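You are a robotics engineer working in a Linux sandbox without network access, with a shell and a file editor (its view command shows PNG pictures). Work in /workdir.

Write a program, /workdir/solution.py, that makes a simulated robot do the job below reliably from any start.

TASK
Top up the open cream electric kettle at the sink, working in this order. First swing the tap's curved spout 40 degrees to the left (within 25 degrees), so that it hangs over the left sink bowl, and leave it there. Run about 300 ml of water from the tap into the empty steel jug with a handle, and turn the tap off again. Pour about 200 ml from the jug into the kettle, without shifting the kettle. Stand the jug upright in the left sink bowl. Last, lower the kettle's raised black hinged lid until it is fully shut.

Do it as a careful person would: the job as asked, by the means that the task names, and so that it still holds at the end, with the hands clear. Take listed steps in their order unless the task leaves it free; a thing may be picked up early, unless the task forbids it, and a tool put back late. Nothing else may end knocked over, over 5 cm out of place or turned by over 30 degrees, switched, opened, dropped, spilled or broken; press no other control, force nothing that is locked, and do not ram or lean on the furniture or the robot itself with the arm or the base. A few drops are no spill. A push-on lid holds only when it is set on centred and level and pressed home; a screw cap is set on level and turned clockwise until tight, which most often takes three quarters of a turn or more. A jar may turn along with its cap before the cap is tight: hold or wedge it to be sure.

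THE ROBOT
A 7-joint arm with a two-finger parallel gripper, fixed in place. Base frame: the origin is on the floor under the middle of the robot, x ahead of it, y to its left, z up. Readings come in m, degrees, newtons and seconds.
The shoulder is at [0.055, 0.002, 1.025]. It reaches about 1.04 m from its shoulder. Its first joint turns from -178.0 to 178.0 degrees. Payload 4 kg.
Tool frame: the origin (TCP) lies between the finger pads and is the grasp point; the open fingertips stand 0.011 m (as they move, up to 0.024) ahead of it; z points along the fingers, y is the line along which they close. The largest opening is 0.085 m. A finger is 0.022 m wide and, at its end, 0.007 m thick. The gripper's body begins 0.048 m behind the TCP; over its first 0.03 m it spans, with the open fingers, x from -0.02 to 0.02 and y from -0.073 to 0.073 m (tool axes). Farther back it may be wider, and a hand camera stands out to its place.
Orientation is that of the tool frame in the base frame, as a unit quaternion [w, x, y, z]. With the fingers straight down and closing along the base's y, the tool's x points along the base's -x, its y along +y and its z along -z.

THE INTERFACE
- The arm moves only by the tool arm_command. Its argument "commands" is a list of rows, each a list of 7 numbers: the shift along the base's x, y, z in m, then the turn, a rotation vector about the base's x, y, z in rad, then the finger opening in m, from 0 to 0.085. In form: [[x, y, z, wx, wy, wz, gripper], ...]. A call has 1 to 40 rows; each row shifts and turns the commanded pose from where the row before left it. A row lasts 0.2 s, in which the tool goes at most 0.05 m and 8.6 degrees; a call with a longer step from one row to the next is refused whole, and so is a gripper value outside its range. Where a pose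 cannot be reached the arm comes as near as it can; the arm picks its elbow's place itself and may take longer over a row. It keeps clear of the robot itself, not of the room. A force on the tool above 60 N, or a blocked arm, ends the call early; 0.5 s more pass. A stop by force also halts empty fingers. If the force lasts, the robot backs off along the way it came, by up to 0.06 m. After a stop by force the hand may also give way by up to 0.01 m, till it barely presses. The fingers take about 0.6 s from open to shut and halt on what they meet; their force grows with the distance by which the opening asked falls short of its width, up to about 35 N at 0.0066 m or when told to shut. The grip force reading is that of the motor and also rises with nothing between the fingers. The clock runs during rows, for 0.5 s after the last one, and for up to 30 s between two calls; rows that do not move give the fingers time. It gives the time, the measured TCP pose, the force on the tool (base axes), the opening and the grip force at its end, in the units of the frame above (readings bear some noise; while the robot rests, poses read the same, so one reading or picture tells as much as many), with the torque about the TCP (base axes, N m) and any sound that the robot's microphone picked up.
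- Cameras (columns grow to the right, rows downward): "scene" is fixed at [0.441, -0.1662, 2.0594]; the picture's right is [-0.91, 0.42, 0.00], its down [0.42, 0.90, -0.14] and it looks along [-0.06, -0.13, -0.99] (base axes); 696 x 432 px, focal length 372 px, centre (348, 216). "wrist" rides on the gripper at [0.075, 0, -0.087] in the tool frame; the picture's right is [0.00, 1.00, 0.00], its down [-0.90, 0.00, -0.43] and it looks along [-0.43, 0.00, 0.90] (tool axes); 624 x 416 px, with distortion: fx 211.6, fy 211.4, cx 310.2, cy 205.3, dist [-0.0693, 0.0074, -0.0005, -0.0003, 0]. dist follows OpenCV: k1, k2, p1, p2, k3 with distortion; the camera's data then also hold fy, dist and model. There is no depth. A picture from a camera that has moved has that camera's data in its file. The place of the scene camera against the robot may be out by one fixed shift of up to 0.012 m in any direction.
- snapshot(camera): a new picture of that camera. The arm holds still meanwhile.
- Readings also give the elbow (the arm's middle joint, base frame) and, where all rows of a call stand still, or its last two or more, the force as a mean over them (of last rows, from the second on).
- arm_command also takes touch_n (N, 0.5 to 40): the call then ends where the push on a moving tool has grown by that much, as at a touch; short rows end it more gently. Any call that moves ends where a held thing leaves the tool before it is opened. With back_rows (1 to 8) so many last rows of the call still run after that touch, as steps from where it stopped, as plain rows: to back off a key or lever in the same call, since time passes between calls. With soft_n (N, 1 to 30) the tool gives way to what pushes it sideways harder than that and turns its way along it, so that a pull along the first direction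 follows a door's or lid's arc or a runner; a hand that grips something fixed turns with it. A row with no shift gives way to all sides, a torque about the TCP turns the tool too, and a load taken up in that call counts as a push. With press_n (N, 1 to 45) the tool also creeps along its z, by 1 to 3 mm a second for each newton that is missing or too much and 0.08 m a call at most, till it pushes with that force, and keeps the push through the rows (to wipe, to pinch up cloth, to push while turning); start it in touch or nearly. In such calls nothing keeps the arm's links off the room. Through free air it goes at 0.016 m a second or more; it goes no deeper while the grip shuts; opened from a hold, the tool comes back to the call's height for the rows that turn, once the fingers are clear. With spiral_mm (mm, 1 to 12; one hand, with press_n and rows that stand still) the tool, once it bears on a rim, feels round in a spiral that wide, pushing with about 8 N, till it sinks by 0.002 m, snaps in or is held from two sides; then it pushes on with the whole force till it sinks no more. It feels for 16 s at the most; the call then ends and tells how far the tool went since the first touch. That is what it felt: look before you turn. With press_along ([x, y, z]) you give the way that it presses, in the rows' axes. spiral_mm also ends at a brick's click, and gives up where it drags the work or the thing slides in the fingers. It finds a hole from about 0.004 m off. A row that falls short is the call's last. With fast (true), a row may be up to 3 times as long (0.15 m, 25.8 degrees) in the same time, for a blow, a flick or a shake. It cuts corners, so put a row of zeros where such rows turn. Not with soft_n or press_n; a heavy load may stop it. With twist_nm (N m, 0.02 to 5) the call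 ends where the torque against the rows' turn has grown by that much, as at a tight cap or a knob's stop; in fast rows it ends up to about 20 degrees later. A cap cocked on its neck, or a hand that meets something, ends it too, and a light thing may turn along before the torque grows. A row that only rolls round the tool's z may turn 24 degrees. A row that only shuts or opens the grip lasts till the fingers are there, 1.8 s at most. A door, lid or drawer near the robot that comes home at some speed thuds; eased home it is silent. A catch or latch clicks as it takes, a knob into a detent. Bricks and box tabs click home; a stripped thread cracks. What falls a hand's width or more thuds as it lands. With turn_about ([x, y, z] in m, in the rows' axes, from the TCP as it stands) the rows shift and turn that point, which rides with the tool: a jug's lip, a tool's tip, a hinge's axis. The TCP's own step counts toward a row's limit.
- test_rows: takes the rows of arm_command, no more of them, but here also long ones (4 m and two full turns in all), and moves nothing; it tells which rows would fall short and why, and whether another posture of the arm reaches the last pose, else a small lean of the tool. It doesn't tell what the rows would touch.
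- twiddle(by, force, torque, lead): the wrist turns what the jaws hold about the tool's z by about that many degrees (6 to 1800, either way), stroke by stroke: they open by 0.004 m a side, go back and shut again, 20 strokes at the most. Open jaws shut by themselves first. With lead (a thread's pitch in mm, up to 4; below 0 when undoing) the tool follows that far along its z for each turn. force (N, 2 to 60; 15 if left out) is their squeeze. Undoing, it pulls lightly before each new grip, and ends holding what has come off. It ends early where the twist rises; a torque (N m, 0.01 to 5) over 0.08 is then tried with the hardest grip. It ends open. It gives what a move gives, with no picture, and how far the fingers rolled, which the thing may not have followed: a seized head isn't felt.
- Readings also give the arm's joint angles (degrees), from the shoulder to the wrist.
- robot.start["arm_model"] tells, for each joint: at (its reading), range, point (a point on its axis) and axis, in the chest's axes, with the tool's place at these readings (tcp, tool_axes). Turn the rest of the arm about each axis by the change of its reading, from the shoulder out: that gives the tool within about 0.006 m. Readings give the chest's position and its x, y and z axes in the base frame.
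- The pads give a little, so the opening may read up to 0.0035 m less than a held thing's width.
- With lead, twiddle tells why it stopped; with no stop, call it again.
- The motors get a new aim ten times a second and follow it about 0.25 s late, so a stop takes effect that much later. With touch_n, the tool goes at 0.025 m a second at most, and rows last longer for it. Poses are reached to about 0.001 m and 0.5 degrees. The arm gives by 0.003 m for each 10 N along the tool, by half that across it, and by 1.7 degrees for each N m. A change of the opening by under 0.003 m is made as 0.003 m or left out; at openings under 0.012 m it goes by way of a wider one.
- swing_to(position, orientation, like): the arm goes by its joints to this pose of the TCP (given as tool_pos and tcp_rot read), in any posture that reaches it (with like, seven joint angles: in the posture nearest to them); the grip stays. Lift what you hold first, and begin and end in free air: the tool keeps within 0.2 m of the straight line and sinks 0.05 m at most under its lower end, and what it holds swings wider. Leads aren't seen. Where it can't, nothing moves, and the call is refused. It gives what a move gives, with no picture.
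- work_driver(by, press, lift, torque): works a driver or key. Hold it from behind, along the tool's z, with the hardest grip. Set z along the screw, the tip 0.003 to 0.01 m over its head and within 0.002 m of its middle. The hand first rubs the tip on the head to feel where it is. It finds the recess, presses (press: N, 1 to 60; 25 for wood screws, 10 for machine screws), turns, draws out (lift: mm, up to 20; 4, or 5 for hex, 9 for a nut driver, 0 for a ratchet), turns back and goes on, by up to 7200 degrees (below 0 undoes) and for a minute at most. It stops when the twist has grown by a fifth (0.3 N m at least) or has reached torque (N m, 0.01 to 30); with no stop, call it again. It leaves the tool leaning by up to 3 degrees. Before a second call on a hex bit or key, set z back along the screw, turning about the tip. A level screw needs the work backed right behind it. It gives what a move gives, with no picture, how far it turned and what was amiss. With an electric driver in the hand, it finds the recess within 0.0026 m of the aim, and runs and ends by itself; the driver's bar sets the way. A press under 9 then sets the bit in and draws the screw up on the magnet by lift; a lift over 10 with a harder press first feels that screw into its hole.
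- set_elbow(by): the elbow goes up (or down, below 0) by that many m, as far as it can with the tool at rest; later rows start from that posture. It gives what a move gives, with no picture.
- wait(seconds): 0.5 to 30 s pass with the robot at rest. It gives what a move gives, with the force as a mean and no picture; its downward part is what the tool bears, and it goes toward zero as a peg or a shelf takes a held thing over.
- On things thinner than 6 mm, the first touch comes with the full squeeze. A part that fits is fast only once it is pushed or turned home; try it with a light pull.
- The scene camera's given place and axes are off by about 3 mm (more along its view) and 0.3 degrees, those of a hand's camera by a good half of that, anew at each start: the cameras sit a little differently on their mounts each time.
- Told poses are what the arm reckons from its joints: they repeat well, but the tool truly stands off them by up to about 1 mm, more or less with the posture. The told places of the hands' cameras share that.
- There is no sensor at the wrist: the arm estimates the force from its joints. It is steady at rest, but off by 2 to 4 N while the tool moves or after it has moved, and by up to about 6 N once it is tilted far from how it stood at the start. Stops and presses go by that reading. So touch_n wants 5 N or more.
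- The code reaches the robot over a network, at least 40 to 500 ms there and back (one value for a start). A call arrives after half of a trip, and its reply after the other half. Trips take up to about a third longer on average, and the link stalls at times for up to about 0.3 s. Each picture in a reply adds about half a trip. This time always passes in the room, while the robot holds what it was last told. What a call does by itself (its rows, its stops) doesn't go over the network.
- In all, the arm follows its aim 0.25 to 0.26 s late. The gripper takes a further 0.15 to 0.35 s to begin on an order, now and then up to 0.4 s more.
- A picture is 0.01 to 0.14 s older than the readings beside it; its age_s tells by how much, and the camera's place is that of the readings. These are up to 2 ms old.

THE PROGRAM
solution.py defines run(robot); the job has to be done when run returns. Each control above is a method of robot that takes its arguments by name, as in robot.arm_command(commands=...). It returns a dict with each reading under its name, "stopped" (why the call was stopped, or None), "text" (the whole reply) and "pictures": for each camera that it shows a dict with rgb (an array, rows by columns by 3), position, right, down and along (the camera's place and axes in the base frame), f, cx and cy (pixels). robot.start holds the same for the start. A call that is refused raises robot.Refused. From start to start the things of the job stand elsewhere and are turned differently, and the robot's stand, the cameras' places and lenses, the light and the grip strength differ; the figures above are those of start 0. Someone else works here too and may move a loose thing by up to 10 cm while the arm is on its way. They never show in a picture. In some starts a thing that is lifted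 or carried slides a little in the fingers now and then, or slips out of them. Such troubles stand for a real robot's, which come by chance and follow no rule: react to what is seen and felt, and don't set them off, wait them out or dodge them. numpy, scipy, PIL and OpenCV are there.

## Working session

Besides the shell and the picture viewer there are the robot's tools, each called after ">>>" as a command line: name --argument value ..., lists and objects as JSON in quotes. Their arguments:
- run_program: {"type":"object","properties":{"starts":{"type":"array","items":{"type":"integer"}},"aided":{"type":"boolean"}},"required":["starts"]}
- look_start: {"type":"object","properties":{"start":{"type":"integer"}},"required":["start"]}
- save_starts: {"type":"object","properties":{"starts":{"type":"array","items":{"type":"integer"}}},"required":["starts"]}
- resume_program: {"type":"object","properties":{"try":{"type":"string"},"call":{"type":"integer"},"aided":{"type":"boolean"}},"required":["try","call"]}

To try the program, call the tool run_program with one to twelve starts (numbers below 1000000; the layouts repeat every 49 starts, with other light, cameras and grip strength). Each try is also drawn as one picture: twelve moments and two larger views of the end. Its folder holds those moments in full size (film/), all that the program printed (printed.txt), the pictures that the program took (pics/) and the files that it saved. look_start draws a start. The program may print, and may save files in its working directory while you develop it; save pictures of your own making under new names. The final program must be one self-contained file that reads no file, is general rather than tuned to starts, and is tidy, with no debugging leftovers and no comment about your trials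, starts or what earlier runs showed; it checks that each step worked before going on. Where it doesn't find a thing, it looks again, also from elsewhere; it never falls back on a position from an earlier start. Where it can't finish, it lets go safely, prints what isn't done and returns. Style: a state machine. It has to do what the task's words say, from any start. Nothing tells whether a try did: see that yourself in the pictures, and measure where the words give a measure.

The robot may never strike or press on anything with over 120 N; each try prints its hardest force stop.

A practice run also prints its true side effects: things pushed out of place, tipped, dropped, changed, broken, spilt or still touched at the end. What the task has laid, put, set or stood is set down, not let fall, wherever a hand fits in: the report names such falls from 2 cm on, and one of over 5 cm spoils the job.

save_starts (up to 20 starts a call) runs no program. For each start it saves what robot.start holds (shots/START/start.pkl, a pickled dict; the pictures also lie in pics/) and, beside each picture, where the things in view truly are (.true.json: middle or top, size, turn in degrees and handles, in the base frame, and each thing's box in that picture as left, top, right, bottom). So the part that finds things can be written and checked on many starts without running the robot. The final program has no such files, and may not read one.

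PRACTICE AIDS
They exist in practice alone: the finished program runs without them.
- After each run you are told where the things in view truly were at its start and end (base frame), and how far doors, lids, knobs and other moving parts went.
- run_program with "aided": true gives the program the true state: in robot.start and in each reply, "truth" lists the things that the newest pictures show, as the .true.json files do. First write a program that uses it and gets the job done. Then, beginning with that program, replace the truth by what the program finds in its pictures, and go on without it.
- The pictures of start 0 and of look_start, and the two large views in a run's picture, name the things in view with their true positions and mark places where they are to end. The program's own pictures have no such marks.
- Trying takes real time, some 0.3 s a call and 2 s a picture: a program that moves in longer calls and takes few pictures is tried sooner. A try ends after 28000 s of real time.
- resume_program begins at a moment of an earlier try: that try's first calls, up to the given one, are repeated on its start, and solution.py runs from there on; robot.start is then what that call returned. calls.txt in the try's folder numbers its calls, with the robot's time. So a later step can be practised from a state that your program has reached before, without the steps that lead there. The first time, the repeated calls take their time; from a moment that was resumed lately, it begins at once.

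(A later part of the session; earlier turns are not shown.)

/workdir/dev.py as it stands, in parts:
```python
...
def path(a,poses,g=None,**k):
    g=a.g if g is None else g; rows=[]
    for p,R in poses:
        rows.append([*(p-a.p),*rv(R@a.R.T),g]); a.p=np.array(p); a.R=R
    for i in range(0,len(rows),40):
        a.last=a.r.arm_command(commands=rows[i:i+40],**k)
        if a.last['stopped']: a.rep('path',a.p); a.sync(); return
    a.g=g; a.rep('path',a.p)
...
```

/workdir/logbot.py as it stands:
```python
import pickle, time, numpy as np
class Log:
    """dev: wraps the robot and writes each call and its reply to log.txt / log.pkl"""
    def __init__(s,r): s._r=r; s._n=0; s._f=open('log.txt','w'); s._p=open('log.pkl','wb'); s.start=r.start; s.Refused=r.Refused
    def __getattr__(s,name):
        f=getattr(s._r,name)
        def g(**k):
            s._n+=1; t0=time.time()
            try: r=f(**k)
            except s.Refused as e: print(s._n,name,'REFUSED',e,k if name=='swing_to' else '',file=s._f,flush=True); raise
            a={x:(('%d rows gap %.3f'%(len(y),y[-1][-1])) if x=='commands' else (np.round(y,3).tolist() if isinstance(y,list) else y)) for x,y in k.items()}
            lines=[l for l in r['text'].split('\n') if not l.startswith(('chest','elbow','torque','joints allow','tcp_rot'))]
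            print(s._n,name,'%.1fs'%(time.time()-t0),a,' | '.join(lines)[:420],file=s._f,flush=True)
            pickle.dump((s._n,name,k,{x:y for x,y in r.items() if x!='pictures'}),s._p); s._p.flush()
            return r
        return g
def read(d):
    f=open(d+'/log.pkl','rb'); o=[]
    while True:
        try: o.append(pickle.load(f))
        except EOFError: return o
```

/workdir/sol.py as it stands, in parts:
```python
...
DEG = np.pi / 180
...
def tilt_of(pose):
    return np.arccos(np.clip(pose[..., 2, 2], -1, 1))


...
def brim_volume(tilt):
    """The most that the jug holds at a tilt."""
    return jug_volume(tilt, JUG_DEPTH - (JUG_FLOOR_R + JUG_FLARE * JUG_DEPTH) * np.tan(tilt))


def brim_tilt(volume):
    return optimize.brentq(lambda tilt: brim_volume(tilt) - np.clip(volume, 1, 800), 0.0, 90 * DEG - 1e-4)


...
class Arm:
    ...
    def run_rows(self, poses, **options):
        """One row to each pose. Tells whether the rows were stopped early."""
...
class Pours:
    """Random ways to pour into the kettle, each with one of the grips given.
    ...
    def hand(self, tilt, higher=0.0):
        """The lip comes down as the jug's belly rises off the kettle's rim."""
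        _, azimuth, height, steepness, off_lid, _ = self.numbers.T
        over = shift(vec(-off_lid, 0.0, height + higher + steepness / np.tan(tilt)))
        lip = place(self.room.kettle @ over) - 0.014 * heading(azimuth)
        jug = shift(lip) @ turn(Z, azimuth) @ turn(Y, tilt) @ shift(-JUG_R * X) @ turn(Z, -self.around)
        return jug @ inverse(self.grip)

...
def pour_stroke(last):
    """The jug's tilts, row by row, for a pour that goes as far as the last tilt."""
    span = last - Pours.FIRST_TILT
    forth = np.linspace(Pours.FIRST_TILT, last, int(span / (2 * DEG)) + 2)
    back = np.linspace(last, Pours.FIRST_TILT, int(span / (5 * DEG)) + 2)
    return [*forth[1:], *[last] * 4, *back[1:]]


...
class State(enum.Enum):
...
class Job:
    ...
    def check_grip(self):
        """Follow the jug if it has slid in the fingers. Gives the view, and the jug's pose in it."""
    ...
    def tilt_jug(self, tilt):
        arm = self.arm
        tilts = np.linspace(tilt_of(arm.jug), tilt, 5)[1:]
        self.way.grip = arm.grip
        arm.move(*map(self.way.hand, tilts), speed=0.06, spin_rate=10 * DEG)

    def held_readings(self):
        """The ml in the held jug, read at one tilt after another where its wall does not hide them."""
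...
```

```bash
cd /workdir; cat dev_solution.py devrun.py exp_pour.py; sed -n 150,214p src/d_ways.py; sed -n 232,300p src/d_ways.py
```

```text
import sys; sys.path.insert(0,'/workdir')
from devrun import run
import sys; sys.path.insert(0,'/workdir')
import pickle, numpy as np, importlib.util, shutil, time
shutil.copy('/workdir/sol_run.py','sol_used.py')
spec=importlib.util.spec_from_file_location('sol','/workdir/sol_run.py'); sol=importlib.util.module_from_spec(spec); sys.modules['sol']=sol; spec.loader.exec_module(sol)
from sol import *
from logbot import Log
from mock import T
np.set_printoptions(precision=3,suppress=True,linewidth=200)
F=open('dbg.txt','w')
def debug(*a): print('   ',*[x if isinstance(x,str) else np.round(x,3) for x in a],file=F,flush=True)
sol.debug=debug
class Dev(sol.Job):
    n=0
    def __init__(s,robot):
        super().__init__(robot); s.known={t['name']:t for t in robot.start.get('truth',[])}
    def view(s,camera='wrist'):
        r=s.robot.snapshot(camera=camera); pic=r['pictures'][camera]; s.known.update({t['name']:t for t in r.get('truth',[])})
        f=sys._getframe(1); names=[]
        while f and f.f_code.co_name!='run': names.append(f.f_code.co_name); f=f.f_back
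        tag='.'.join(n for n in names[::-1] if n!='g'); s.n+=1
        mis=s.misfit if camera=='wrist' and s.misfit is not None else np.zeros(3)
        pickle.dump(dict(pic=dict(pic),balls=s.arm.balls(),tool=s.arm.tool,grip=s.arm.grip,truth=r.get('truth'),known=dict(s.known),tag=tag,cam=camera,sink=s.room.sink,jug=s.room.jug,kettle=s.room.kettle,time=s.arm.reading['time'],misfit=mis,in_jug=s.in_jug),open('view_%02d.pkl'%s.n,'wb'))
        t=T(list(s.known.values())); o=''
        for k,x in (('sink',s.room.sink),('jug',s.room.jug if s.arm.grip is None else s.arm.tool@s.arm.grip),('kettle',s.room.kettle)):
            if x is not None and k in t: e=inverse(t[k])@x; o+=' %s %s'%(k,np.append(place(e)*1e3,yaw_of(e)/DEG).round(0))
        print('view',s.n,'call',s.robot._n,'t=%.0f'%s.arm.reading['time'],'w=%.4f'%s.arm.width,tag,camera,o,file=F,flush=True)
        return View(pic,mis).blank_out(s.arm.balls())
    def find_kettle(s):
        super().find_kettle()
        import os
        if os.path.exists('/workdir/LEVELS'): s.levels()
    def levels(s):
        k=s.room.kettle
        for a in (-45,0,45):
            az=yaw_of(k)+a*DEG
            if abs(wrap(az-outward(s.arm,place(k))))>100*DEG: az=outward(s.arm,place(k))+(a*1.5)*DEG
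            try: s.look_at(place(k),0.19,24*DEG,20*DEG,wrap(az-outward(s.arm,place(k))))
            except s.troubles as e: print('levels',e,file=F)
for st in State:
    if st is not State.DONE:
        def mk(name):
            def g(s):
                print('==',name,'call',s.robot._n,'t=%.0f'%s.arm.reading['time'],'in_jug %.0f poured %.0f flow %.1f swing %.1f'%(s.in_jug,s.poured,s.flow,s.room.swing/DEG),file=F,flush=True)
                try: return getattr(sol.Job,name)(s)
                except Exception as e: print('!!',repr(e),file=F,flush=True); raise
            return g
        setattr(Dev,st.name.lower(),mk(st.name.lower()))
def run(robot): Dev(Log(robot)).run()
import sys; sys.path.insert(0,'/workdir')
from devrun import *
def restore(robot,folder,n,layout):
    st=dict(robot.start); st['arm_model']=pickle.load(open(f'/workdir/shots/{layout}/start.pkl','rb'))['arm_model']
    log=Log(robot); log.start=st; j=Dev(log); d=pickle.load(open(f'/workdir/runs/{folder}/view_{n:02d}.pkl','rb'))
    j.room.sink,j.room.jug,j.room.kettle,j.room.swing,j.misfit,j.in_jug=d['sink'],d['jug'],d['kettle'],SPOUT_SWING,d['misfit'],d['in_jug']
    if d['grip'] is not None: j.arm.grip=j.pinched=d['grip']; j.arm.gap=SHUT
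    return j
def go(robot,rate,over,dwell,back):
    j=restore(robot,'015_start200',16,4); arm=j.arm
    j.way=way=plan_pour(arm,None); print('way',way.numbers)
    half,hover=way.way_there(arm.aim@arm.grip); arm.move(half,hover,way.hand(40*DEG),speed=0.12,spin_rate=22*DEG); arm.pause(1.)
    last=brim_tilt(j.in_jug-200)+over*DEG
    up=np.linspace(40*DEG,last,int((last/DEG-40)/rate/0.2)+2)[1:]; dn=np.linspace(last,40*DEG,int((last/DEG-40)/back/0.2)+2)[1:]
    tilts=list(up)+[last]*int(dwell/0.2)+list(dn); print('rows',len(tilts),'last',last/DEG)
    arm.run_rows([way.hand(t) for t in tilts])
    print('reading',next(j.held_readings()))
    arm.move(hover,speed=0.1); j.view()
    arm.move(shift(vec(*(-0.05*heading(way.numbers[1]))[:2],0.04))@arm.aim,speed=0.1)
    j.view()
def throw(robot):
    j=restore(robot,'015_start200',16,4); arm=j.arm
    j.way=way=plan_pour(arm,None); print('way',way.numbers); way.numbers[2]=0.085
    half,hover=way.way_there(arm.aim@arm.grip); arm.move(half,hover,way.hand(44*DEG),speed=0.15,spin_rate=25*DEG)
    arm.run_rows([way.hand(t) for t in np.linspace(44,69,7)[1:]*DEG])
    j.view(); j.view()
    arm.run_rows([way.hand(t) for t in np.linspace(69,40,7)[1:]*DEG])
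    pickle.dump(way.numbers,open('way.pkl','wb'))
    arm.pause(1.); j.view()
    arm.move(shift(vec(*(-0.12*heading(way.numbers[1]))[:2],0.04))@arm.aim,speed=0.15)
    j.view()
    FIRST_TILT, LAST_TILT = 40 * DEG, 78 * DEG
    LOW = np.array([70 * DEG, -2 * np.pi, 0.01, 0.04, 0.0, 0.0])
    HIGH = np.array([290 * DEG, 2 * np.pi, 0.11, 0.11, 0.012, 0.06])
    SCATTER = np.array([15 * DEG, 15 * DEG, 0.02, 0.02, 0.004, 0.02])

    def __init__(self, arm, grips, cost, like=None, count=12000, kept=200):
        self.room = room = arm.room
        self.choice = arm.random.integers(len(grips), size=count)
        self.grip = grips[self.choice]
        self.numbers = arm.random.uniform(self.LOW, self.HIGH, (count, 6))
        if like is not None:
            scatter = arm.random.uniform(0, 1, (count // 4, 1)) * self.SCATTER
            self.numbers[::4] = np.clip(arm.random.normal(like, scatter), self.LOW, self.HIGH)
        self.cost = cost[self.choice] + self.numbers[:, 2:5] @ [60, 35, 60]
        self.keep(np.abs(wrap(self.around)) > 50 * DEG)
        self.keep(np.abs(wrap(self.numbers[:, 1] - yaw_of(room.kettle))) < 115 * DEG)
        for hand in (self.hand(self.FIRST_TILT), self.hand(self.LAST_TILT), self.hover()):
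            span = norm(arm.kinematics.wrist_reach(hand))
            self.cost = self.cost + np.where(span < 0.725, (np.maximum(span - 0.67, 0) / 0.06) ** 2, np.inf)
        self.keep(np.isfinite(self.cost))
        for tilt in (self.LAST_TILT, self.FIRST_TILT, 60 * DEG):
            clear = room.hand_clearance(self.hand(tilt), SHUT, self.grip)
            self.cost = self.cost + (np.maximum(0.02 - clear, 0) / 0.015) ** 2
            self.keep(clear > 0.008)
        self.keep(np.argsort(self.cost + arm.random.exponential(4, len(self.cost)))[:kept])

    def keep(self, which):
        for name in ("choice", "grip", "numbers", "cost"):
            setattr(self, name, getattr(self, name)[which])

    @property
    def around(self):
        """The lip's angle from the jug's handle."""
        return bearing(place(inverse(self.grip))) + self.numbers[..., 0]

    def hand(self, tilt, higher=0.0):
        """The lip comes down as the jug's belly rises off the kettle's rim."""
        _, azimuth, height, steepness, off_lid, _ = self.numbers.T
        over = shift(vec(-off_lid, 0.0, height + higher + steepness / np.tan(tilt)))
        lip = place(self.room.kettle @ over) - 0.014 * heading(azimuth)
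        jug = shift(lip) @ turn(Z, azimuth) @ turn(Y, tilt) @ shift(-JUG_R * X) @ turn(Z, -self.around)
        return jug @ inverse(self.grip)

    def hover(self):
        return self.hand(32 * DEG, self.numbers[..., 5])

    def way_there(self, jug):
        """The hand's route from a jug that hangs over the left bowl to the hover."""
        yaw = yaw_of(jug)
        halfway = yaw + wrap(self.numbers[..., 1] - self.around - yaw) / 2
        return [upright(self.room, [-0.34, -0.05], CARRY_Z, halfway) @ inverse(self.grip), self.hover()]

    def rehearse(self, trial, jug):
        tilts = [self.hand(tilt) for tilt in np.linspace(self.FIRST_TILT, self.LAST_TILT, 4)]
        return trial.follow(self.way_there(jug) + tilts, SHUT, self.grip, margin=0.006)


def pour_stroke(last):
    """The jug's tilts, row by row, for a pour that goes as far as the last tilt."""
    span = last - Pours.FIRST_TILT
    forth = np.linspace(Pours.FIRST_TILT, last, int(span / (2 * DEG)) + 2)
    back = np.linspace(last, Pours.FIRST_TILT, int(span / (5 * DEG)) + 2)
    return [*forth[1:], *[last] * 4, *back[1:]]


    for _ in range(4):
        pours = Pours(arm, grips[lift.ways], lift.cost, like)
        start = lift.q[pours.choice], lift.tool[pours.choice]
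        trial = pours.rehearse(Rehearsal(arm, pours.cost, start=start), jug)
        if len(trial.ways) and (best is None or trial.cost.min() < best[0]):
            way, _ = trial.best("pour into the kettle")
            like, best = pours.numbers[way], (trial.cost.min(), pours.choice[way])
    if best is None:
        raise NoWay("pour into the kettle")
    return lift.first[best[1]], pinches[lift.ways[best[1]]], like


def plan_pour(arm, like):
    """The best way to pour with the jug as it is held."""
    pours = Pours(arm, arm.grip[None], np.zeros(1), like)
    trial = pours.rehearse(Rehearsal(arm, pours.cost), arm.jug)
    way, _ = trial.best("pour into the kettle")
    pours.keep(way)
    return pours


def plan_lookout(arm, pour, count=2000, kept=80):
    """A pose on the way to the pour from which the hand's camera sees the kettle past the jug."""
    room, jug = arm.room, arm.jug
    halfway = pour.way_there(jug)[0] @ arm.grip
    change = arm.random.uniform(-1, 1, (count, 3)) * [0.2, 0.2, 60 * DEG]
    change[0] = 0
    poses = shift(vec(*change[:, :2].T, 0.0)) @ halfway @ turn(Z, change[:, 2]) @ inverse(arm.grip)
    rays = carry(inverse(poses) @ room.kettle, ring(0.08, 0.0, 12)) - CAMERA_PLACE
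    balls = np.vstack([hand_balls(0.008)[0], jug_balls(arm.grip)])
    toward = balls[:, :3] - CAMERA_PLACE
    hidden = rays @ toward.T > norm(rays)[..., None] * np.sqrt(norm(toward) ** 2 - balls[:, 3] ** 2)
    up, aside, ahead = np.moveaxis(carry(turn(Y, CAMERA_PITCH), rays), -1, 0)
    hidden = hidden.any(-1) | (np.abs(up) > 0.85 * ahead) | (np.abs(aside) > 1.2 * ahead)
    offset = norm((place(poses @ shift(CAMERA_PLACE)) - place(room.kettle))[:, :2])
    cost = 15 * hidden.mean(-1) + 10 * offset + norm(change * [5, 5, 1])
    tried = np.append(np.argsort(cost + arm.random.exponential(1, count))[:kept], 0)
    trial = Rehearsal(arm, cost[tried]).follow([poses[tried]], SHUT, arm.grip, margin=0.006)
    way, _ = pour.rehearse(trial, jug).best("the kettle")
    debug('lookout hidden', hidden.mean(-1)[tried[way]], offset[tried[way]])
    return poses[tried[way]]


def plan_lid(arm, count=600):
    """The posture to begin in, and the route on which the shut fingertips stroke the lid down."""
    room, draw = arm.room, arm.random.uniform
    aside, lean = draw(-100, 100, count) * DEG, draw(0, 50, count) * DEG
    early, roll = draw(10, 45, count) * DEG, draw(-90, 90, count) * DEG
    around = draw(50, 90, count) * DEG * arm.random.choice([-1, 1], count)
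    spot = shift(0.036 * heading(around) + [LID_MIDDLE + 0.003, 0, 0.02])
    azimuth = outward(arm, place(room.kettle)) + aside

    def fingertips_at(opening):
        tips = place(room.kettle @ lid_frame(opening) @ spot)
        return backed(leaning(tips, azimuth, lean), 0.012) @ turn(Z, roll)
    shares = np.linspace(1, 0, 11)
    route = [fingertips_at(share * (room.lid + early) + (1 - share) * 8 * DEG) for share in shares]
    entry = raised(route[0], 0.07)
    trial = Rehearsal(arm, 0.3 * np.abs(aside) + 2 * lean + early, entry).follow(route[:1], SHUT)
    before = room.lid
    for share, pose in zip(shares[1:], route[1:]):
        room.lid = share * before
        trial.follow([pose], SHUT, touching=("lid",), margin=0.004)
    room.lid = before
    way, posture = trial.best("the kettle's lid")
    return posture, [entry[way]] + [pose[way] for pose in route]
```

```bash
cd /workdir; for f in runs/0[23]*/printed.txt; do grep -h "^Ran about" $f | awk -v f=$f '{print f, $3, $8}'; done | awk '{print $2,$3}' | sort -k2 -n | awk '{printf "%s/%s ", $1,$2} END{print ""}'; echo; grep -n "class Arm" -A175 src/c_plan.py
```

```text
0/0 0/0 289/181 295/182 292/186 307/186 308/188 324/188 290/189 290/189 295/189 296/189 297/190 312/190 291/191 301/191 303/191 304/191 292/192 294/192 289/193 290/193 292/193 292/193 295/193 296/193 298/193 300/193 307/193 289/194 295/194 297/194 297/194 298/194 299/194 306/194 292/195 294/195 297/195 297/195 298/195 298/195 300/195 300/195 308/195 293/196 295/196 300/196 303/196 312/196 289/197 289/197 292/197 295/197 295/197 297/197 297/197 299/197 304/197 287/198 291/198 292/198 292/198 293/198 293/198 293/198 295/198 296/198 286/199 289/199 297/199 300/199 313/199 291/200 291/200 305/200 289/202 293/202 294/202 301/202 290/203 292/203 300/203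 303/203 307/203 307/203 296/204 301/204 296/205 295/206 293/207 297/207 289/208 294/209 299/209 293/214 298/216 295/240 291/291 

282:class Arm:
283-    """Moves the robot and keeps its latest readings."""
284-
285-    def __init__(self, robot, room):
286-        self.robot, self.room = robot, room
287-        self.kinematics = Kinematics(robot.start)
288-        self.reading = robot.start
289-        self.aim = self.tool
290-        self.gap = WIDE
291-        self.grip = None  # the held jug's pose in the tool frame
292-        self.sounds = ""
293-        self.random = np.random.default_rng(0)
294-        self.variety = 0.0  # how readily a way other than the best one is chosen
295-
296-    @property
297-    def joints(self):
298-        return np.radians(self.reading["joint angles"])
299-
300-    @property
301-    def tool(self):
302-        pose = shift(self.reading["tool_pos"])
303-        pose[:3, :3] = Rotation.from_quat(np.roll(self.reading["tcp_rot"], -1)).as_matrix()
304-        return pose
305-
306-    @property
307-    def width(self):
308-        return self.reading["finger_gap"]
309-
310-    @property
311-    def pinching(self):
312-        return self.gap == SHUT and 0.002 < self.width < 0.017
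313-
314-    @property
315-    def jug(self):
316-        """The held jug's pose."""
317-        return self.aim @ self.grip
318-
319-    @property
320-    def holding_jug(self):
321-        return self.grip is not None and self.pinching
322-
323-    def balls(self):
324-        """Balls (x, y, z, radius) that cover the arm and the hand as they stand."""
325-        _, centres, radii = self.kinematics.link_balls(self.joints)
326-        hand = np.vstack(hand_balls(self.width))
327-        return np.column_stack([np.vstack([centres, carry(self.tool, hand[:, :3])]),
328-                                np.concatenate([radii, hand[:, 3]])])
329-
330-    def command(self, control, **arguments):
331-        """Call one of the robot's controls. A refused call may have been broken off under way."""
332-        try:
333-            self.reading = control(**arguments)
334-        except self.robot.Refused:
335-            self.pause(0.5)
336-            step, rotvec = difference(self.aim, self.tool)
337-            if norm(step) > 0.005 or norm(rotvec) > 2 * DEG:
338-                self.aim = self.tool
339-            raise
340-
341-    def run_rows(self, poses, **options):
342-        """One row to each pose. Tells whether the rows were stopped early."""
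343-        for first in range(0, len(poses), 40):
344-            part = np.array([self.aim, *poses[first:first + 40]])
345-            rows = np.column_stack([*difference(part[:-1], part[1:]),
346-                                    np.full(len(part) - 1, self.gap)])
347-            self.command(self.robot.arm_command, commands=rows.tolist(), **options)
348-            self.aim = part[-1]
349-            self.sounds += str(self.reading.get("heard", ""))
350-            if self.reading["stopped"] or norm(place(self.tool) - place(self.aim)) > 0.012:
351-                self.aim = self.tool
352-                return True
353-        return False
354-
355-    def rows_through(self, route, speed, spin_rate):
356-        """Rows along straight lines through the route, easing in and out."""
357-        corners = np.array([self.aim, *route])
358-        step, rotvec = difference(corners[:-1], corners[1:])
359-        lengths = np.maximum(norm(step) / speed, norm(rotvec) / spin_rate) / 0.2 + 1e-6
360-        marks = np.concatenate([[0], np.cumsum(lengths)])
361-        count = int(marks[-1]) + 3
362-        pace = np.minimum(np.minimum(np.arange(count), np.arange(count)[::-1]) + 1, 3)
363-        poses = []
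364-        for mark in np.cumsum(pace) / pace.sum() * marks[-1]:
365-            leg = min(np.searchsorted(marks, mark) - 1, len(lengths) - 1)
366-            share = (mark - marks[leg]) / lengths[leg]
367-            poses.append(blend(corners[leg], corners[leg + 1], [share])[0])
368-        return poses
369-
370-    def move(self, *route, speed=0.2, spin_rate=35 * DEG):
371-        if route and self.run_rows(self.rows_through(route, speed, spin_rate)):
372-            raise Setback(f"a move fell short ({self.reading['stopped']})")
373-
374-    def feel(self, *route, force, speed=0.025):
375-        """Move slowly until something is touched. Tells whether it was."""
376-        return self.run_rows(self.rows_through(route, speed, 20 * DEG), touch_n=force)
377-
378-    def set_gap(self, gap):
379-        if gap != self.gap:
380-            self.gap = gap
381-            self.run_rows([self.aim] * 3)
382-
383-    def pause(self, seconds):
384-        self.reading = self.robot.wait(seconds=seconds)
385-
386-    def posture_clearance(self, postures):
387-        tool, centres, radii = self.kinematics.link_balls(postures)
388-        clear = np.minimum(self.room.clearance(centres, radii),
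389-                           self.room.hand_clearance(tool, self.gap))
390-        folded = norm(place(tool) - self.kinematics.shoulder) < 0.25
391-        return np.where(folded, -1.0, clear)
392-
393-    def joint_line_is_clear(self, a, b):
394-        """Only next to its ends may a line be as tight as they are."""
395-        steps = np.arange(int(np.abs(b - a).max() / (2 * DEG)) + 2)
396-        clear = self.posture_clearance(np.linspace(a, b, len(steps)))
397-        need = np.minimum(clear[0] + 0.0015 * steps, clear[-1] + 0.0015 * steps[::-1]) - 0.003
398-        return bool((clear >= np.minimum(need, 0.03)).all())
399-
400-    def free_postures(self, a, b, scatter, count=4000):
401-        """Postures in the open around the line from a to b, the nearest first."""
402-        shares, spread, rise = self.random.uniform(0, 1, (3, count, 1))
403-        shares = shares + spread * self.random.normal(0, 0.4, (count, 7))
404-        lift = np.array([0, -0.6, 0, -0.6, 0, 0, 0])
405-        stops = (a + shares * (b - a)
406-                 + scatter * spread * (rise * lift + self.random.normal(0, 0.25, (count, 7))))
407-        free = (self.kinematics.slack(stops) > 5 * DEG) & (self.posture_clearance(stops) > IN_THE_OPEN)
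408-        return stops[free][np.argsort((norm(stops - a) + norm(stops - b))[free])]
409-
410-    def joint_route(self, goal, detour):
411-        """Corners of a clear path in joint space, by way of one or two free postures if need be.
412-
413-        A detour passes over that share of the free postures that lie nearest to the straight line.
414-        """
415-        start, clear = self.joints, self.joint_line_is_clear
416-        if not detour and clear(start, goal):
417-            return [goal]
418-        firsts, lasts = [], []
419-        for scatter in (1.0, 2.0):
420-            stops = self.free_postures(start, goal, scatter)
421-            for stop in stops[int(detour * len(stops))::8]:
422-                reached, leads_on = clear(start, stop), clear(stop, goal)
423-                if reached and leads_on:
424-                    return [stop, goal]
425-                firsts += [stop] * reached
426-                lasts += [stop] * leads_on
427-            pairs = sorted(itertools.product(firsts, lasts), key=lambda pair: norm(pair[0] - pair[1]))
428-            for first, last in pairs[:100]:
429-                if clear(first, last):
430-                    return [first, last, goal]
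431-        raise NoWay("get across")
432-
433-    def swing_pieces(self, a, b):
434-        """Cut a line in joint space into pieces along which the tool goes nearly straight."""
435-        track = place(self.kinematics.forward(np.linspace(a, b, 11))[0])
436-        bulge = norm(track - np.linspace(track[0], track[-1], 11)).max()
437-        sag = min(track[0, 2], track[-1, 2]) - track[:, 2].min()
438-        if bulge < 0.1 and sag < 0.025:
439-            return [b]
440-        return self.swing_pieces(a, (a + b) / 2) + self.swing_pieces((a + b) / 2, b)
441-
442-    def swing(self, posture, pose, detour):
443-        corners = [self.joints] + self.joint_route(posture, detour)
444-        stops = [q for a, b in zip(corners, corners[1:]) for q in self.swing_pieces(a, b)]
445-        goals = [self.kinematics.forward(q)[0] for q in stops[:-1]] + [pose]
446-        for q, goal in zip(stops, goals):
447-            quaternion = np.roll(Rotation.from_matrix(goal[:3, :3]).as_quat(), 1)
448-            self.command(self.robot.swing_to, position=place(goal).tolist(),
449-                         orientation=quaternion.tolist(), like=np.degrees(q).tolist())
450-            self.aim = goal
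451-            if self.reading["stopped"] or norm(place(self.tool) - place(goal)) > 0.01:
452-                self.aim = self.tool
453-                raise Setback(f"a swing fell short ({self.reading['stopped']})")
454-
455-    def way_out(self, posture, pose, count=300):
456-        """A route of the empty hand from a pose into the open, and the posture that it ends in."""
457-        if self.posture_clearance(posture) > IN_THE_OPEN and place(pose)[2] > OPEN_Z:
```

```bash
cd /workdir; cp solution.py fallback_034.py; cat > exp_top.py <<'E'
import sys; sys.path.insert(0,'/workdir')
from devrun import *
import os,random
class Top(Dev):
    def pour(s):
        arm=s.arm
        first,step=random.Random(int(arm.reading['time']*1000)).choice([(0.6,0.0),(0.6,1.5),(0.6,3.0),(1.6,0.0),(1.6,1.0),(-1,2.5)])
        last=brim_tilt(s.in_jug-200)+first*DEG
        for k in range(3):
            s.tilt_jug(Pours.FIRST_TILT); s.check_grip(); s.tilt_jug(Pours.FIRST_TILT)
            before=s.in_jug; _,jug=s.check_grip()
            arm.run_rows([s.way.hand(t) for t in pour_stroke(last)])
            s.in_jug=brim_volume(last-(3.6 if k==0 else 2)*DEG)
            r=list(s.held_readings()); s.in_jug=float(np.median(r))
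            print('pour',k,'tilt seen %.1f'%(tilt_of(jug)/DEG),'last %.1f'%(last/DEG),'brim(last) %.0f'%brim_volume(last),'before %.0f'%before,np.round(r),'overtilt %.1f'%((last-brim_tilt(s.in_jug))/DEG))
            last+=(step if k==0 else 1.0)*DEG
        s.withdraw=lambda:None
        return State.DONE
def run(robot): Top(Log(robot)).run()
E
cp sol.py sol_run.py; printf "import sys; sys.path.insert(0,'/workdir')\nfrom exp_top import run\n" > solution.py; python3 -c "
from sol import *
for v in (160,140,130,120,110,100,95,80,60): print(v, round(brim_tilt(v)/DEG,1))"
```

```text
160 61.9
140 64.1
130 65.2
120 66.4
110 67.6
100 68.8
95 69.5
80 71.5
60 74.5
```

>>> run_program --starts '[374,367,368,369,370,371,372,373]' --aided true

```text
start 374: the program ran to its end; ended at 326 s after 133 calls; force stops 0; side effects: steel jug is still touched; picture: runs/035_start374/film.png
truly, at the start (base frame, m): tap spout middle [0.425, -0.549, 1.193], turned to 0.0 degrees (shut 0.0, open 75.0); steel jug middle [0.621, -0.083, 0.96], turned -137.0 degrees; kettle middle [0.112, -0.553, 0.743], turned -98.0 degrees; left sink bowl top [0.438, -0.276, 0.645], turned -135.0 degrees; kettle lid middle [0.109, -0.575, 0.901], turned to 81.8 degrees (shut 0.0, open 82.0)
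truly, at the end (base frame, m): tap spout middle [0.485, -0.528, 1.193], turned to -39.8 degrees (shut 0.0, open 75.0); steel jug middle [0.189, -0.486, 0.99], turned 95.0 degrees; kettle middle [0.112, -0.553, 0.743], turned -98.0 degrees; left sink bowl top [0.438, -0.276, 0.645], turned -135.0 degrees; kettle lid middle [0.109, -0.575, 0.901], turned to 81.8 degrees (shut 0.0, open 82.0); tap lever middle [0.44, -0.606, 0.967], turned to -0.0 degrees (shut 0.0, open 50.0); spray head middle [0.49, -0.398, 1.056], turned to 9.9 degrees (shut 0.0, open 30.0); washing-up liquid bottle middle [0.411, -0.773, 1.01], turned -129.0 degrees; bottle cap middle [0.411, -0.773, 1.13], turned -129.0 degrees
truly, parts that move: tap spout turns from 0 (shut) to 75 (open) degrees: 0 at the start, -39.8 to 0.4 on the way, -39.8 at the end; kettle lid turns from 0 (shut) to 82 (open) degrees: 81.8 at the start, 81.8 to 81.8 on the way, 81.8 at the end; spray head turns from 0 (shut) to 30 (open) degrees: 10 at the start, 9.9 to 10 on the way, 9.9 at the end; teal tongs arm turns from -3 (shut) to 4 (open) degrees: -3 at the start, -3 to -3 on the way, -3 at the end; tongs arm turns from 0 (shut) to 20 (open) degrees: -0 at the start, -0 to -0 on the way, -0 at the end; tap lever turns from 0 (shut) to 50 (open) degrees: 0 at the start, 0 to 17.2 on the way, -0 at the end; kettle switch turns from 0 (shut) to 14 (open) degrees: 0 at the start, 0 to 0 on the way, 0 at the end
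pour 0 tilt seen 39.4 last 67.9 brim(last) 108 before 312 [143. 143. 143.] overtilt 4.1
pour 1 tilt seen 38.3 last 69.4 brim(last) 96 before 143 [122. 118. 117.] overtilt 2.8
pour 2 tilt seen 39.4 last 70.4 brim(last) 88 before 118 [103. 105. 107.] overtilt 2.1
Ran about 105 ml and poured about 0 ml.
Not done: run the right amount into the jug; pour the right amount into the kettle; stand the jug in the left bowl; shut the lid.

start 367: the program ran to its end; ended at 322 s after 131 calls; force stops 0; side effects: steel jug is still touched; picture: runs/035_start367/film.png
truly, at the start (base frame, m): tap spout middle [0.495, -0.62, 1.193], turned to 0.0 degrees (shut 0.0, open 75.0); steel jug middle [0.642, -0.189, 0.96], turned 131.0 degrees; kettle middle [0.15, -0.64, 0.743], turned 107.0 degrees; left sink bowl top [0.509, -0.346, 0.645], turned -135.0 degrees; kettle lid middle [0.143, -0.619, 0.901], turned to 81.8 degrees (shut 0.0, open 82.0)
truly, at the end (base frame, m): tap spout middle [0.556, -0.598, 1.193], turned to -39.7 degrees (shut 0.0, open 75.0); steel jug middle [0.195, -0.749, 0.95], turned 16.0 degrees; kettle middle [0.15, -0.64, 0.743], turned 107.0 degrees; left sink bowl top [0.509, -0.346, 0.645], turned -135.0 degrees; kettle lid middle [0.143, -0.619, 0.901], turned to 81.8 degrees (shut 0.0, open 82.0); washing-up liquid bottle middle [0.478, -0.847, 1.01], turned -129.0 degrees; bottle cap middle [0.478, -0.847, 1.13], turned -129.0 degrees; tap lever middle [0.511, -0.676, 0.967], turned to -0.0 degrees (shut 0.0, open 50.0); kettle switch middle [0.236, -0.589, 0.667], turned to 0.0 degrees (shut 0.0, open 14.0); spray head middle [0.56, -0.469, 1.056], turned to 9.9 degrees (shut 0.0, open 30.0)
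truly, parts that move: tap spout turns from 0 (shut) to 75 (open) degrees: 0 at the start, -39.7 to 0.2 on the way, -39.7 at the end; kettle lid turns from 0 (shut) to 82 (open) degrees: 81.8 at the start, 81.8 to 81.8 on the way, 81.8 at the end; spray head turns from 0 (shut) to 30 (open) degrees: 10 at the start, 9.9 to 10 on the way, 9.9 at the end; teal tongs arm turns from -3 (shut) to 4 (open) degrees: -3 at the start, -3 to -3 on the way, -3 at the end; tongs arm turns from 0 (shut) to 20 (open) degrees: -0 at the start, -0 to -0 on the way, -0 at the end; tap lever turns from 0 (shut) to 50 (open) degrees: 0 at the start, 0 to 16.5 on the way, -0 at the end; kettle switch turns from 0 (shut) to 14 (open) degrees: 0 at the start, 0 to 0 on the way, 0 at the end
pour 0 tilt seen 40.3 last 70.1 brim(last) 90 before 303 [125. 125. 123.] overtilt 4.3
pour 1 tilt seen 39.8 last 70.1 brim(last) 90 before 125 [111. 112. 111.] overtilt 2.7
pour 2 tilt seen 39.3 last 71.1 brim(last) 83 before 111 [100. 102. 100.] overtilt 2.3
Ran about 100 ml and poured about 0 ml.
Not done: run the right amount into the jug; pour the right amount into the kettle; stand the jug in the left bowl; shut the lid.

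start 368: the program ran to its end; ended at 325 s after 132 calls; force stops 0; side effects: steel jug is still touched; picture: runs/035_start368/film.png
truly, at the start (base frame, m): tap spout middle [0.425, -0.62, 1.193], turned to 0.0 degrees (shut 0.0, open 75.0); steel jug middle [0.64, -0.127, 0.96], turned 21.0 degrees; kettle middle [0.123, -0.588, 0.743], turned -121.0 degrees; left sink bowl top [0.438, -0.346, 0.645], turned -135.0 degrees; kettle lid middle [0.112, -0.606, 0.901], turned to 81.8 degrees (shut 0.0, open 82.0)
truly, at the end (base frame, m): tap spout middle [0.485, -0.598, 1.193], turned to -39.9 degrees (shut 0.0, open 75.0); steel jug middle [0.233, -0.56, 1.003], turned -102.0 degrees; kettle middle [0.123, -0.588, 0.743], turned -121.0 degrees; left sink bowl top [0.438, -0.346, 0.645], turned -135.0 degrees; kettle lid middle [0.112, -0.606, 0.901], turned to 81.8 degrees (shut 0.0, open 82.0); tap lever middle [0.44, -0.676, 0.967], turned to -0.0 degrees (shut 0.0, open 50.0); spray head middle [0.491, -0.469, 1.056], turned to 10.0 degrees (shut 0.0, open 30.0); washing-up liquid bottle middle [0.412, -0.842, 1.01], turned -129.0 degrees; bottle cap middle [0.412, -0.842, 1.13], turned -129.0 degrees
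truly, parts that move: tap spout turns from 0 (shut) to 75 (open) degrees: 0 at the start, -39.9 to 0 on the way, -39.9 at the end; kettle lid turns from 0 (shut) to 82 (open) degrees: 81.8 at the start, 81.8 to 81.8 on the way, 81.8 at the end; spray head turns from 0 (shut) to 30 (open) degrees: 10 at the start, 10 to 10 on the way, 10 at the end; teal tongs arm turns from -3 (shut) to 4 (open) degrees: -3 at the start, -3 to -3 on the way, -3 at the end; tongs arm turns from 0 (shut) to 20 (open) degrees: -0 at the start, -0 to -0 on the way, -0 at the end; tap lever turns from 0 (shut) to 50 (open) degrees: 0 at the start, 0 to 16.5 on the way, -0 at the end; kettle switch turns from 0 (shut) to 14 (open) degrees: 0 at the start, 0 to 0 on the way, 0 at the end
pour 0 tilt seen 39.5 last 70.5 brim(last) 88 before 292 [123. 123. 120.] overtilt 4.4
pour 1 tilt seen 39.2 last 73.5 brim(last) 67 before 123 [91. 89. 88.] overtilt 3.2
pour 2 tilt seen 40.0 last 74.5 brim(last) 60 before 89 [76. 57. 55.] overtilt -0.4
Ran about 57 ml and poured about 0 ml.
Not done: run the right amount into the jug; pour the right amount into the kettle; stand the jug in the left bowl; shut the lid.

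start 369: the program ran to its end; ended at 367 s after 130 calls; force stops 0; side effects: steel jug is still touched; picture: runs/035_start369/film.png
truly, at the start (base frame, m): tap spout middle [0.46, -0.584, 1.193], turned to 0.0 degrees (shut 0.0, open 75.0); steel jug middle [0.741, 0.025, 0.96], turned -120.0 degrees; kettle middle [0.239, -0.63, 0.743], turned -132.0 degrees; left sink bowl top [0.474, -0.311, 0.645], turned -135.0 degrees; kettle lid middle [0.225, -0.647, 0.901], turned to 81.8 degrees (shut 0.0, open 82.0)
truly, at the end (base frame, m): tap spout middle [0.52, -0.563, 1.193], turned to -39.6 degrees (shut 0.0, open 75.0); steel jug middle [0.337, -0.651, 0.991], turned 67.0 degrees; kettle middle [0.239, -0.63, 0.743], turned -132.0 degrees; left sink bowl top [0.474, -0.311, 0.645], turned -135.0 degrees; kettle lid middle [0.225, -0.647, 0.901], turned to 81.8 degrees (shut 0.0, open 82.0); tap lever middle [0.476, -0.641, 0.967], turned to -0.0 degrees (shut 0.0, open 50.0); washing-up liquid bottle middle [0.503, -0.751, 1.01], turned -129.0 degrees; bottle cap middle [0.503, -0.751, 1.13], turned -129.0 degrees; spray head middle [0.525, -0.433, 1.056], turned to 9.9 degrees (shut 0.0, open 30.0); kettle switch middle [0.151, -0.584, 0.667], turned to 0.0 degrees (shut 0.0, open 14.0)
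truly, parts that move: tap spout turns from 0 (shut) to 75 (open) degrees: 0 at the start, -39.6 to 0.4 on the way, -39.6 at the end; kettle lid turns from 0 (shut) to 82 (open) degrees: 81.8 at the start, 81.8 to 81.8 on the way, 81.8 at the end; spray head turns from 0 (shut) to 30 (open) degrees: 10 at the start, 9.9 to 10 on the way, 9.9 at the end; tap lever turns from 0 (shut) to 50 (open) degrees: 0 at the start, 0 to 16.9 on the way, -0 at the end; teal tongs arm turns from -3 (shut) to 4 (open) degrees: -2.3 at the start, -2.3 to -2.3 on the way, -2.3 at the end; tongs arm turns from 0 (shut) to 20 (open) degrees: -0 at the start, -0 to -0 on the way, -0 at the end; kettle switch turns from 0 (shut) to 14 (open) degrees: 0 at the start, 0 to 0 on the way, 0 at the end
pour 0 tilt seen 40.9 last 68.8 brim(last) 100 before 305 [136. 134. 131.] overtilt 4.1
pour 1 tilt seen 40.0 last 70.3 brim(last) 89 before 134 [110. 108. 107.] overtilt 2.4
pour 2 tilt seen 40.3 last 71.3 brim(last) 82 before 108 [98. 98. 97.] overtilt 2.2
Ran about 98 ml and poured about 0 ml.
Not done: run the right amount into the jug; pour the right amount into the kettle; stand the jug in the left bowl; shut the lid.

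start 370: the program ran to its end; ended at 334 s after 135 calls; force stops 0; side effects: steel jug is still touched; picture: runs/035_start370/film.png
truly, at the start (base frame, m): tap spout middle [0.495, -0.62, 1.193], turned to 0.0 degrees (shut 0.0, open 75.0); steel jug middle [0.744, -0.158, 0.96], turned -158.0 degrees; kettle middle [0.268, -0.767, 0.743], turned 1.0 degrees; left sink bowl top [0.509, -0.346, 0.645], turned -135.0 degrees; kettle lid middle [0.289, -0.766, 0.901], turned to 81.8 degrees (shut 0.0, open 82.0)
truly, at the end (base frame, m): tap spout middle [0.555, -0.598, 1.193], turned to -39.4 degrees (shut 0.0, open 75.0); steel jug middle [0.183, -0.842, 0.985], turned 128.0 degrees; kettle middle [0.268, -0.767, 0.743], turned 1.0 degrees; left sink bowl top [0.509, -0.346, 0.645], turned -135.0 degrees; kettle lid middle [0.289, -0.766, 0.901], turned to 81.8 degrees (shut 0.0, open 82.0); washing-up liquid bottle middle [0.525, -0.8, 1.01], turned -129.0 degrees; kettle switch middle [0.293, -0.863, 0.667], turned to 0.0 degrees (shut 0.0, open 14.0); tap lever middle [0.511, -0.676, 0.967], turned to -0.0 degrees (shut 0.0, open 50.0); bottle cap middle [0.525, -0.8, 1.13], turned -129.0 degrees
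truly, parts that move: tap spout turns from 0 (shut) to 75 (open) degrees: 0 at the start, -39.4 to 0 on the way, -39.4 at the end; kettle lid turns from 0 (shut) to 82 (open) degrees: 81.8 at the start, 81.8 to 81.8 on the way, 81.8 at the end; spray head turns from 0 (shut) to 30 (open) degrees: 10 at the start, 10 to 10 on the way, 10 at the end; tap lever turns from 0 (shut) to 50 (open) degrees: 0 at the start, 0 to 15.9 on the way, -0 at the end; teal tongs arm turns from -3 (shut) to 4 (open) degrees: -3 at the start, -3 to -3 on the way, -3 at the end; tongs arm turns from 0 (shut) to 20 (open) degrees: -0 at the start, -0 to -0 on the way, -0 at the end; kettle switch turns from 0 (shut) to 14 (open) degrees: 0 at the start, 0 to 0 on the way, 0 at the end
pour 0 tilt seen 39.3 last 69.0 brim(last) 99 before 303 [139. 139. 136.] overtilt 4.8
pour 1 tilt seen 39.4 last 70.5 brim(last) 87 before 139 [114. 112. 112.] overtilt 3.2
pour 2 tilt seen 39.7 last 71.5 brim(last) 80 before 112 [100.  99.  98.] overtilt 2.6
Ran about 99 ml and poured about 0 ml.
Not done: run the right amount into the jug; pour the right amount into the kettle; stand the jug in the left bowl; shut the lid.

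start 371: the program ran to its end; ended at 319 s after 130 calls; force stops 0; side effects: steel jug is still touched; picture: runs/035_start371/film.png
truly, at the start (base frame, m): tap spout middle [0.531, -0.584, 1.193], turned to 0.0 degrees (shut 0.0, open 75.0); steel jug middle [0.751, -0.094, 0.96], turned 106.0 degrees; kettle middle [0.2, -0.584, 0.743], turned -22.0 degrees; left sink bowl top [0.544, -0.311, 0.645], turned -135.0 degrees; kettle lid middle [0.22, -0.591, 0.901], turned to 81.8 degrees (shut 0.0, open 82.0)
truly, at the end (base frame, m): tap spout middle [0.591, -0.563, 1.193], turned to -39.9 degrees (shut 0.0, open 75.0); steel jug middle [0.086, -0.632, 0.974], turned 74.0 degrees; kettle middle [0.2, -0.584, 0.743], turned -22.0 degrees; left sink bowl top [0.544, -0.311, 0.645], turned -135.0 degrees; kettle lid middle [0.22, -0.591, 0.901], turned to 81.8 degrees (shut 0.0, open 82.0); kettle switch middle [0.186, -0.682, 0.667], turned to 0.0 degrees (shut 0.0, open 14.0)
truly, parts that move: tap spout turns from 0 (shut) to 75 (open) degrees: 0 at the start, -39.9 to 0 on the way, -39.9 at the end; kettle lid turns from 0 (shut) to 82 (open) degrees: 81.8 at the start, 81.8 to 81.8 on the way, 81.8 at the end; spray head turns from 0 (shut) to 30 (open) degrees: 10 at the start, 9.9 to 10 on the way, 9.9 at the end; tap lever turns from 0 (shut) to 50 (open) degrees: 0 at the start, 0 to 16.6 on the way, -0 at the end; teal tongs arm turns from -3 (shut) to 4 (open) degrees: -3 at the start, -3 to -3 on the way, -3 at the end; tongs arm turns from 0 (shut) to 20 (open) degrees: -0 at the start, -0 to -0 on the way, -0 at the end; kettle switch turns from 0 (shut) to 14 (open) degrees: 0 at the start, 0 to 0 on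 the way, 0 at the end
pour 0 tilt seen 38.4 last 71.1 brim(last) 83 before 295 [116. 115. 112.] overtilt 4.2
pour 1 tilt seen 38.8 last 71.1 brim(last) 83 before 115 [104. 102.  99.] overtilt 2.5
pour 2 tilt seen 39.0 last 72.1 brim(last) 76 before 102 [95. 91. 90.] overtilt 2.1
Ran about 91 ml and poured about 0 ml.
Not done: run the right amount into the jug; pour the right amount into the kettle; stand the jug in the left bowl; shut the lid.

start 372: the program ran to its end; ended at 328 s after 136 calls; force stops 0; side effects: steel jug is still touched; picture: runs/035_start372/film.png
truly, at the start (base frame, m): tap spout middle [0.425, -0.549, 1.193], turned to 0.0 degrees (shut 0.0, open 75.0); steel jug middle [0.737, 0.034, 0.96], turned -148.0 degrees; kettle middle [0.25, -0.685, 0.743], turned -118.0 degrees; left sink bowl top [0.438, -0.276, 0.645], turned -135.0 degrees; kettle lid middle [0.24, -0.705, 0.901], turned to 81.8 degrees (shut 0.0, open 82.0)
truly, at the end (base frame, m): tap spout middle [0.485, -0.528, 1.193], turned to -39.4 degrees (shut 0.0, open 75.0); steel jug middle [0.354, -0.617, 0.974], turned 134.0 degrees; kettle middle [0.25, -0.685, 0.743], turned -118.0 degrees; left sink bowl top [0.438, -0.276, 0.645], turned -135.0 degrees; kettle lid middle [0.24, -0.705, 0.901], turned to 81.8 degrees (shut 0.0, open 82.0); tap lever middle [0.44, -0.606, 0.967], turned to -0.0 degrees (shut 0.0, open 50.0); washing-up liquid bottle middle [0.465, -0.718, 1.01], turned -129.0 degrees; bottle cap middle [0.465, -0.718, 1.13], turned -129.0 degrees; spray head middle [0.489, -0.398, 1.056], turned to 9.9 degrees (shut 0.0, open 30.0); kettle switch middle [0.153, -0.661, 0.667], turned to 0.0 degrees (shut 0.0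, open 14.0)
truly, parts that move: tap spout turns from 0 (shut) to 75 (open) degrees: 0 at the start, -39.5 to 0.3 on the way, -39.4 at the end; kettle lid turns from 0 (shut) to 82 (open) degrees: 81.8 at the start, 81.8 to 81.8 on the way, 81.8 at the end; spray head turns from 0 (shut) to 30 (open) degrees: 10 at the start, 9.9 to 10 on the way, 9.9 at the end; tap lever turns from 0 (shut) to 50 (open) degrees: 0 at the start, 0 to 16.7 on the way, -0 at the end; teal tongs arm turns from -3 (shut) to 4 (open) degrees: -3 at the start, -3 to -3 on the way, -3 at the end; tongs arm turns from 0 (shut) to 20 (open) degrees: -0 at the start, -0 to -0 on the way, -0 at the end; kettle switch turns from 0 (shut) to 14 (open) degrees: 0 at the start, 0 to 0 on the way, 0 at the end; right light switch turns from 5 (shut) to -5 (open) degrees: -5 at the start, -5 to -5 on the way, -5 at the end
pour 0 tilt seen 40.2 last 69.9 brim(last) 92 before 296 [126. 128. 124.] overtilt 4.2
pour 1 tilt seen 40.5 last 72.9 brim(last) 70 before 126 [91. 91. 91.] overtilt 2.9
pour 2 tilt seen 41.5 last 73.9 brim(last) 64 before 91 [78. 78. 79.] overtilt 2.2
Ran about 78 ml and poured about 0 ml.
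Not done: run the right amount into the jug; pour the right amount into the kettle; stand the jug in the left bowl; shut the lid.

start 373: the program ran to its end; ended at 354 s after 134 calls; force stops 0; side effects: steel jug is still touched; picture: runs/035_start373/film.png
truly, at the start (base frame, m): tap spout middle [0.389, -0.584, 1.193], turned to 0.0 degrees (shut 0.0, open 75.0); steel jug middle [0.683, -0.052, 0.96], turned -93.0 degrees; kettle middle [0.147, -0.746, 0.743], turned -156.0 degrees; left sink bowl top [0.403, -0.311, 0.645], turned -135.0 degrees; kettle lid middle [0.127, -0.755, 0.901], turned to 81.8 degrees (shut 0.0, open 82.0); drain tray middle [0.741, -0.126, 0.923], turned -130.0 degrees
truly, at the end (base frame, m): tap spout middle [0.45, -0.563, 1.193], turned to -40.0 degrees (shut 0.0, open 75.0); steel jug middle [0.272, -0.748, 0.972], turned 99.0 degrees; kettle middle [0.147, -0.746, 0.743], turned -156.0 degrees; left sink bowl top [0.403, -0.311, 0.645], turned -135.0 degrees; kettle lid middle [0.127, -0.755, 0.901], turned to 81.8 degrees (shut 0.0, open 82.0); washing-up liquid bottle middle [0.376, -0.808, 1.01], turned -129.0 degrees; tap lever middle [0.405, -0.641, 0.967], turned to -0.0 degrees (shut 0.0, open 50.0); bottle cap middle [0.376, -0.808, 1.13], turned -129.0 degrees; spray head middle [0.455, -0.433, 1.056], turned to 10.0 degrees (shut 0.0, open 30.0); kettle switch middle [0.085, -0.668, 0.667], turned to 0.0 degrees (shut 0.0, open 14.0)
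truly, parts that move: tap spout turns from 0 (shut) to 75 (open) degrees: 0 at the start, -40 to 0.2 on the way, -40 at the end; kettle lid turns from 0 (shut) to 82 (open) degrees: 81.8 at the start, 81.8 to 81.8 on the way, 81.8 at the end; spray head turns from 0 (shut) to 30 (open) degrees: 10 at the start, 10 to 10 on the way, 10 at the end; teal tongs arm turns from -3 (shut) to 4 (open) degrees: -3 at the start, -3 to -3 on the way, -3 at the end; tongs arm turns from 0 (shut) to 20 (open) degrees: -0 at the start, -0 to -0 on the way, -0 at the end; tap lever turns from 0 (shut) to 50 (open) degrees: 0 at the start, 0 to 16.9 on the way, -0 at the end; kettle switch turns from 0 (shut) to 14 (open) degrees: 0 at the start, 0 to 0 on the way, 0 at the end
pour 0 tilt seen 40.1 last 70.7 brim(last) 86 before 298 [117. 117. 116.] overtilt 3.9
pour 1 tilt seen 39.9 last 70.7 brim(last) 86 before 117 [103. 102. 100.] overtilt 2.0
pour 2 tilt seen 39.8 last 71.7 brim(last) 79 before 102 [94. 95. 93.] overtilt 2.1
Ran about 94 ml and poured about 0 ml.
Not done: run the right amount into the jug; pour the right amount into the kettle; stand the jug in the left bowl; shut the lid.
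```

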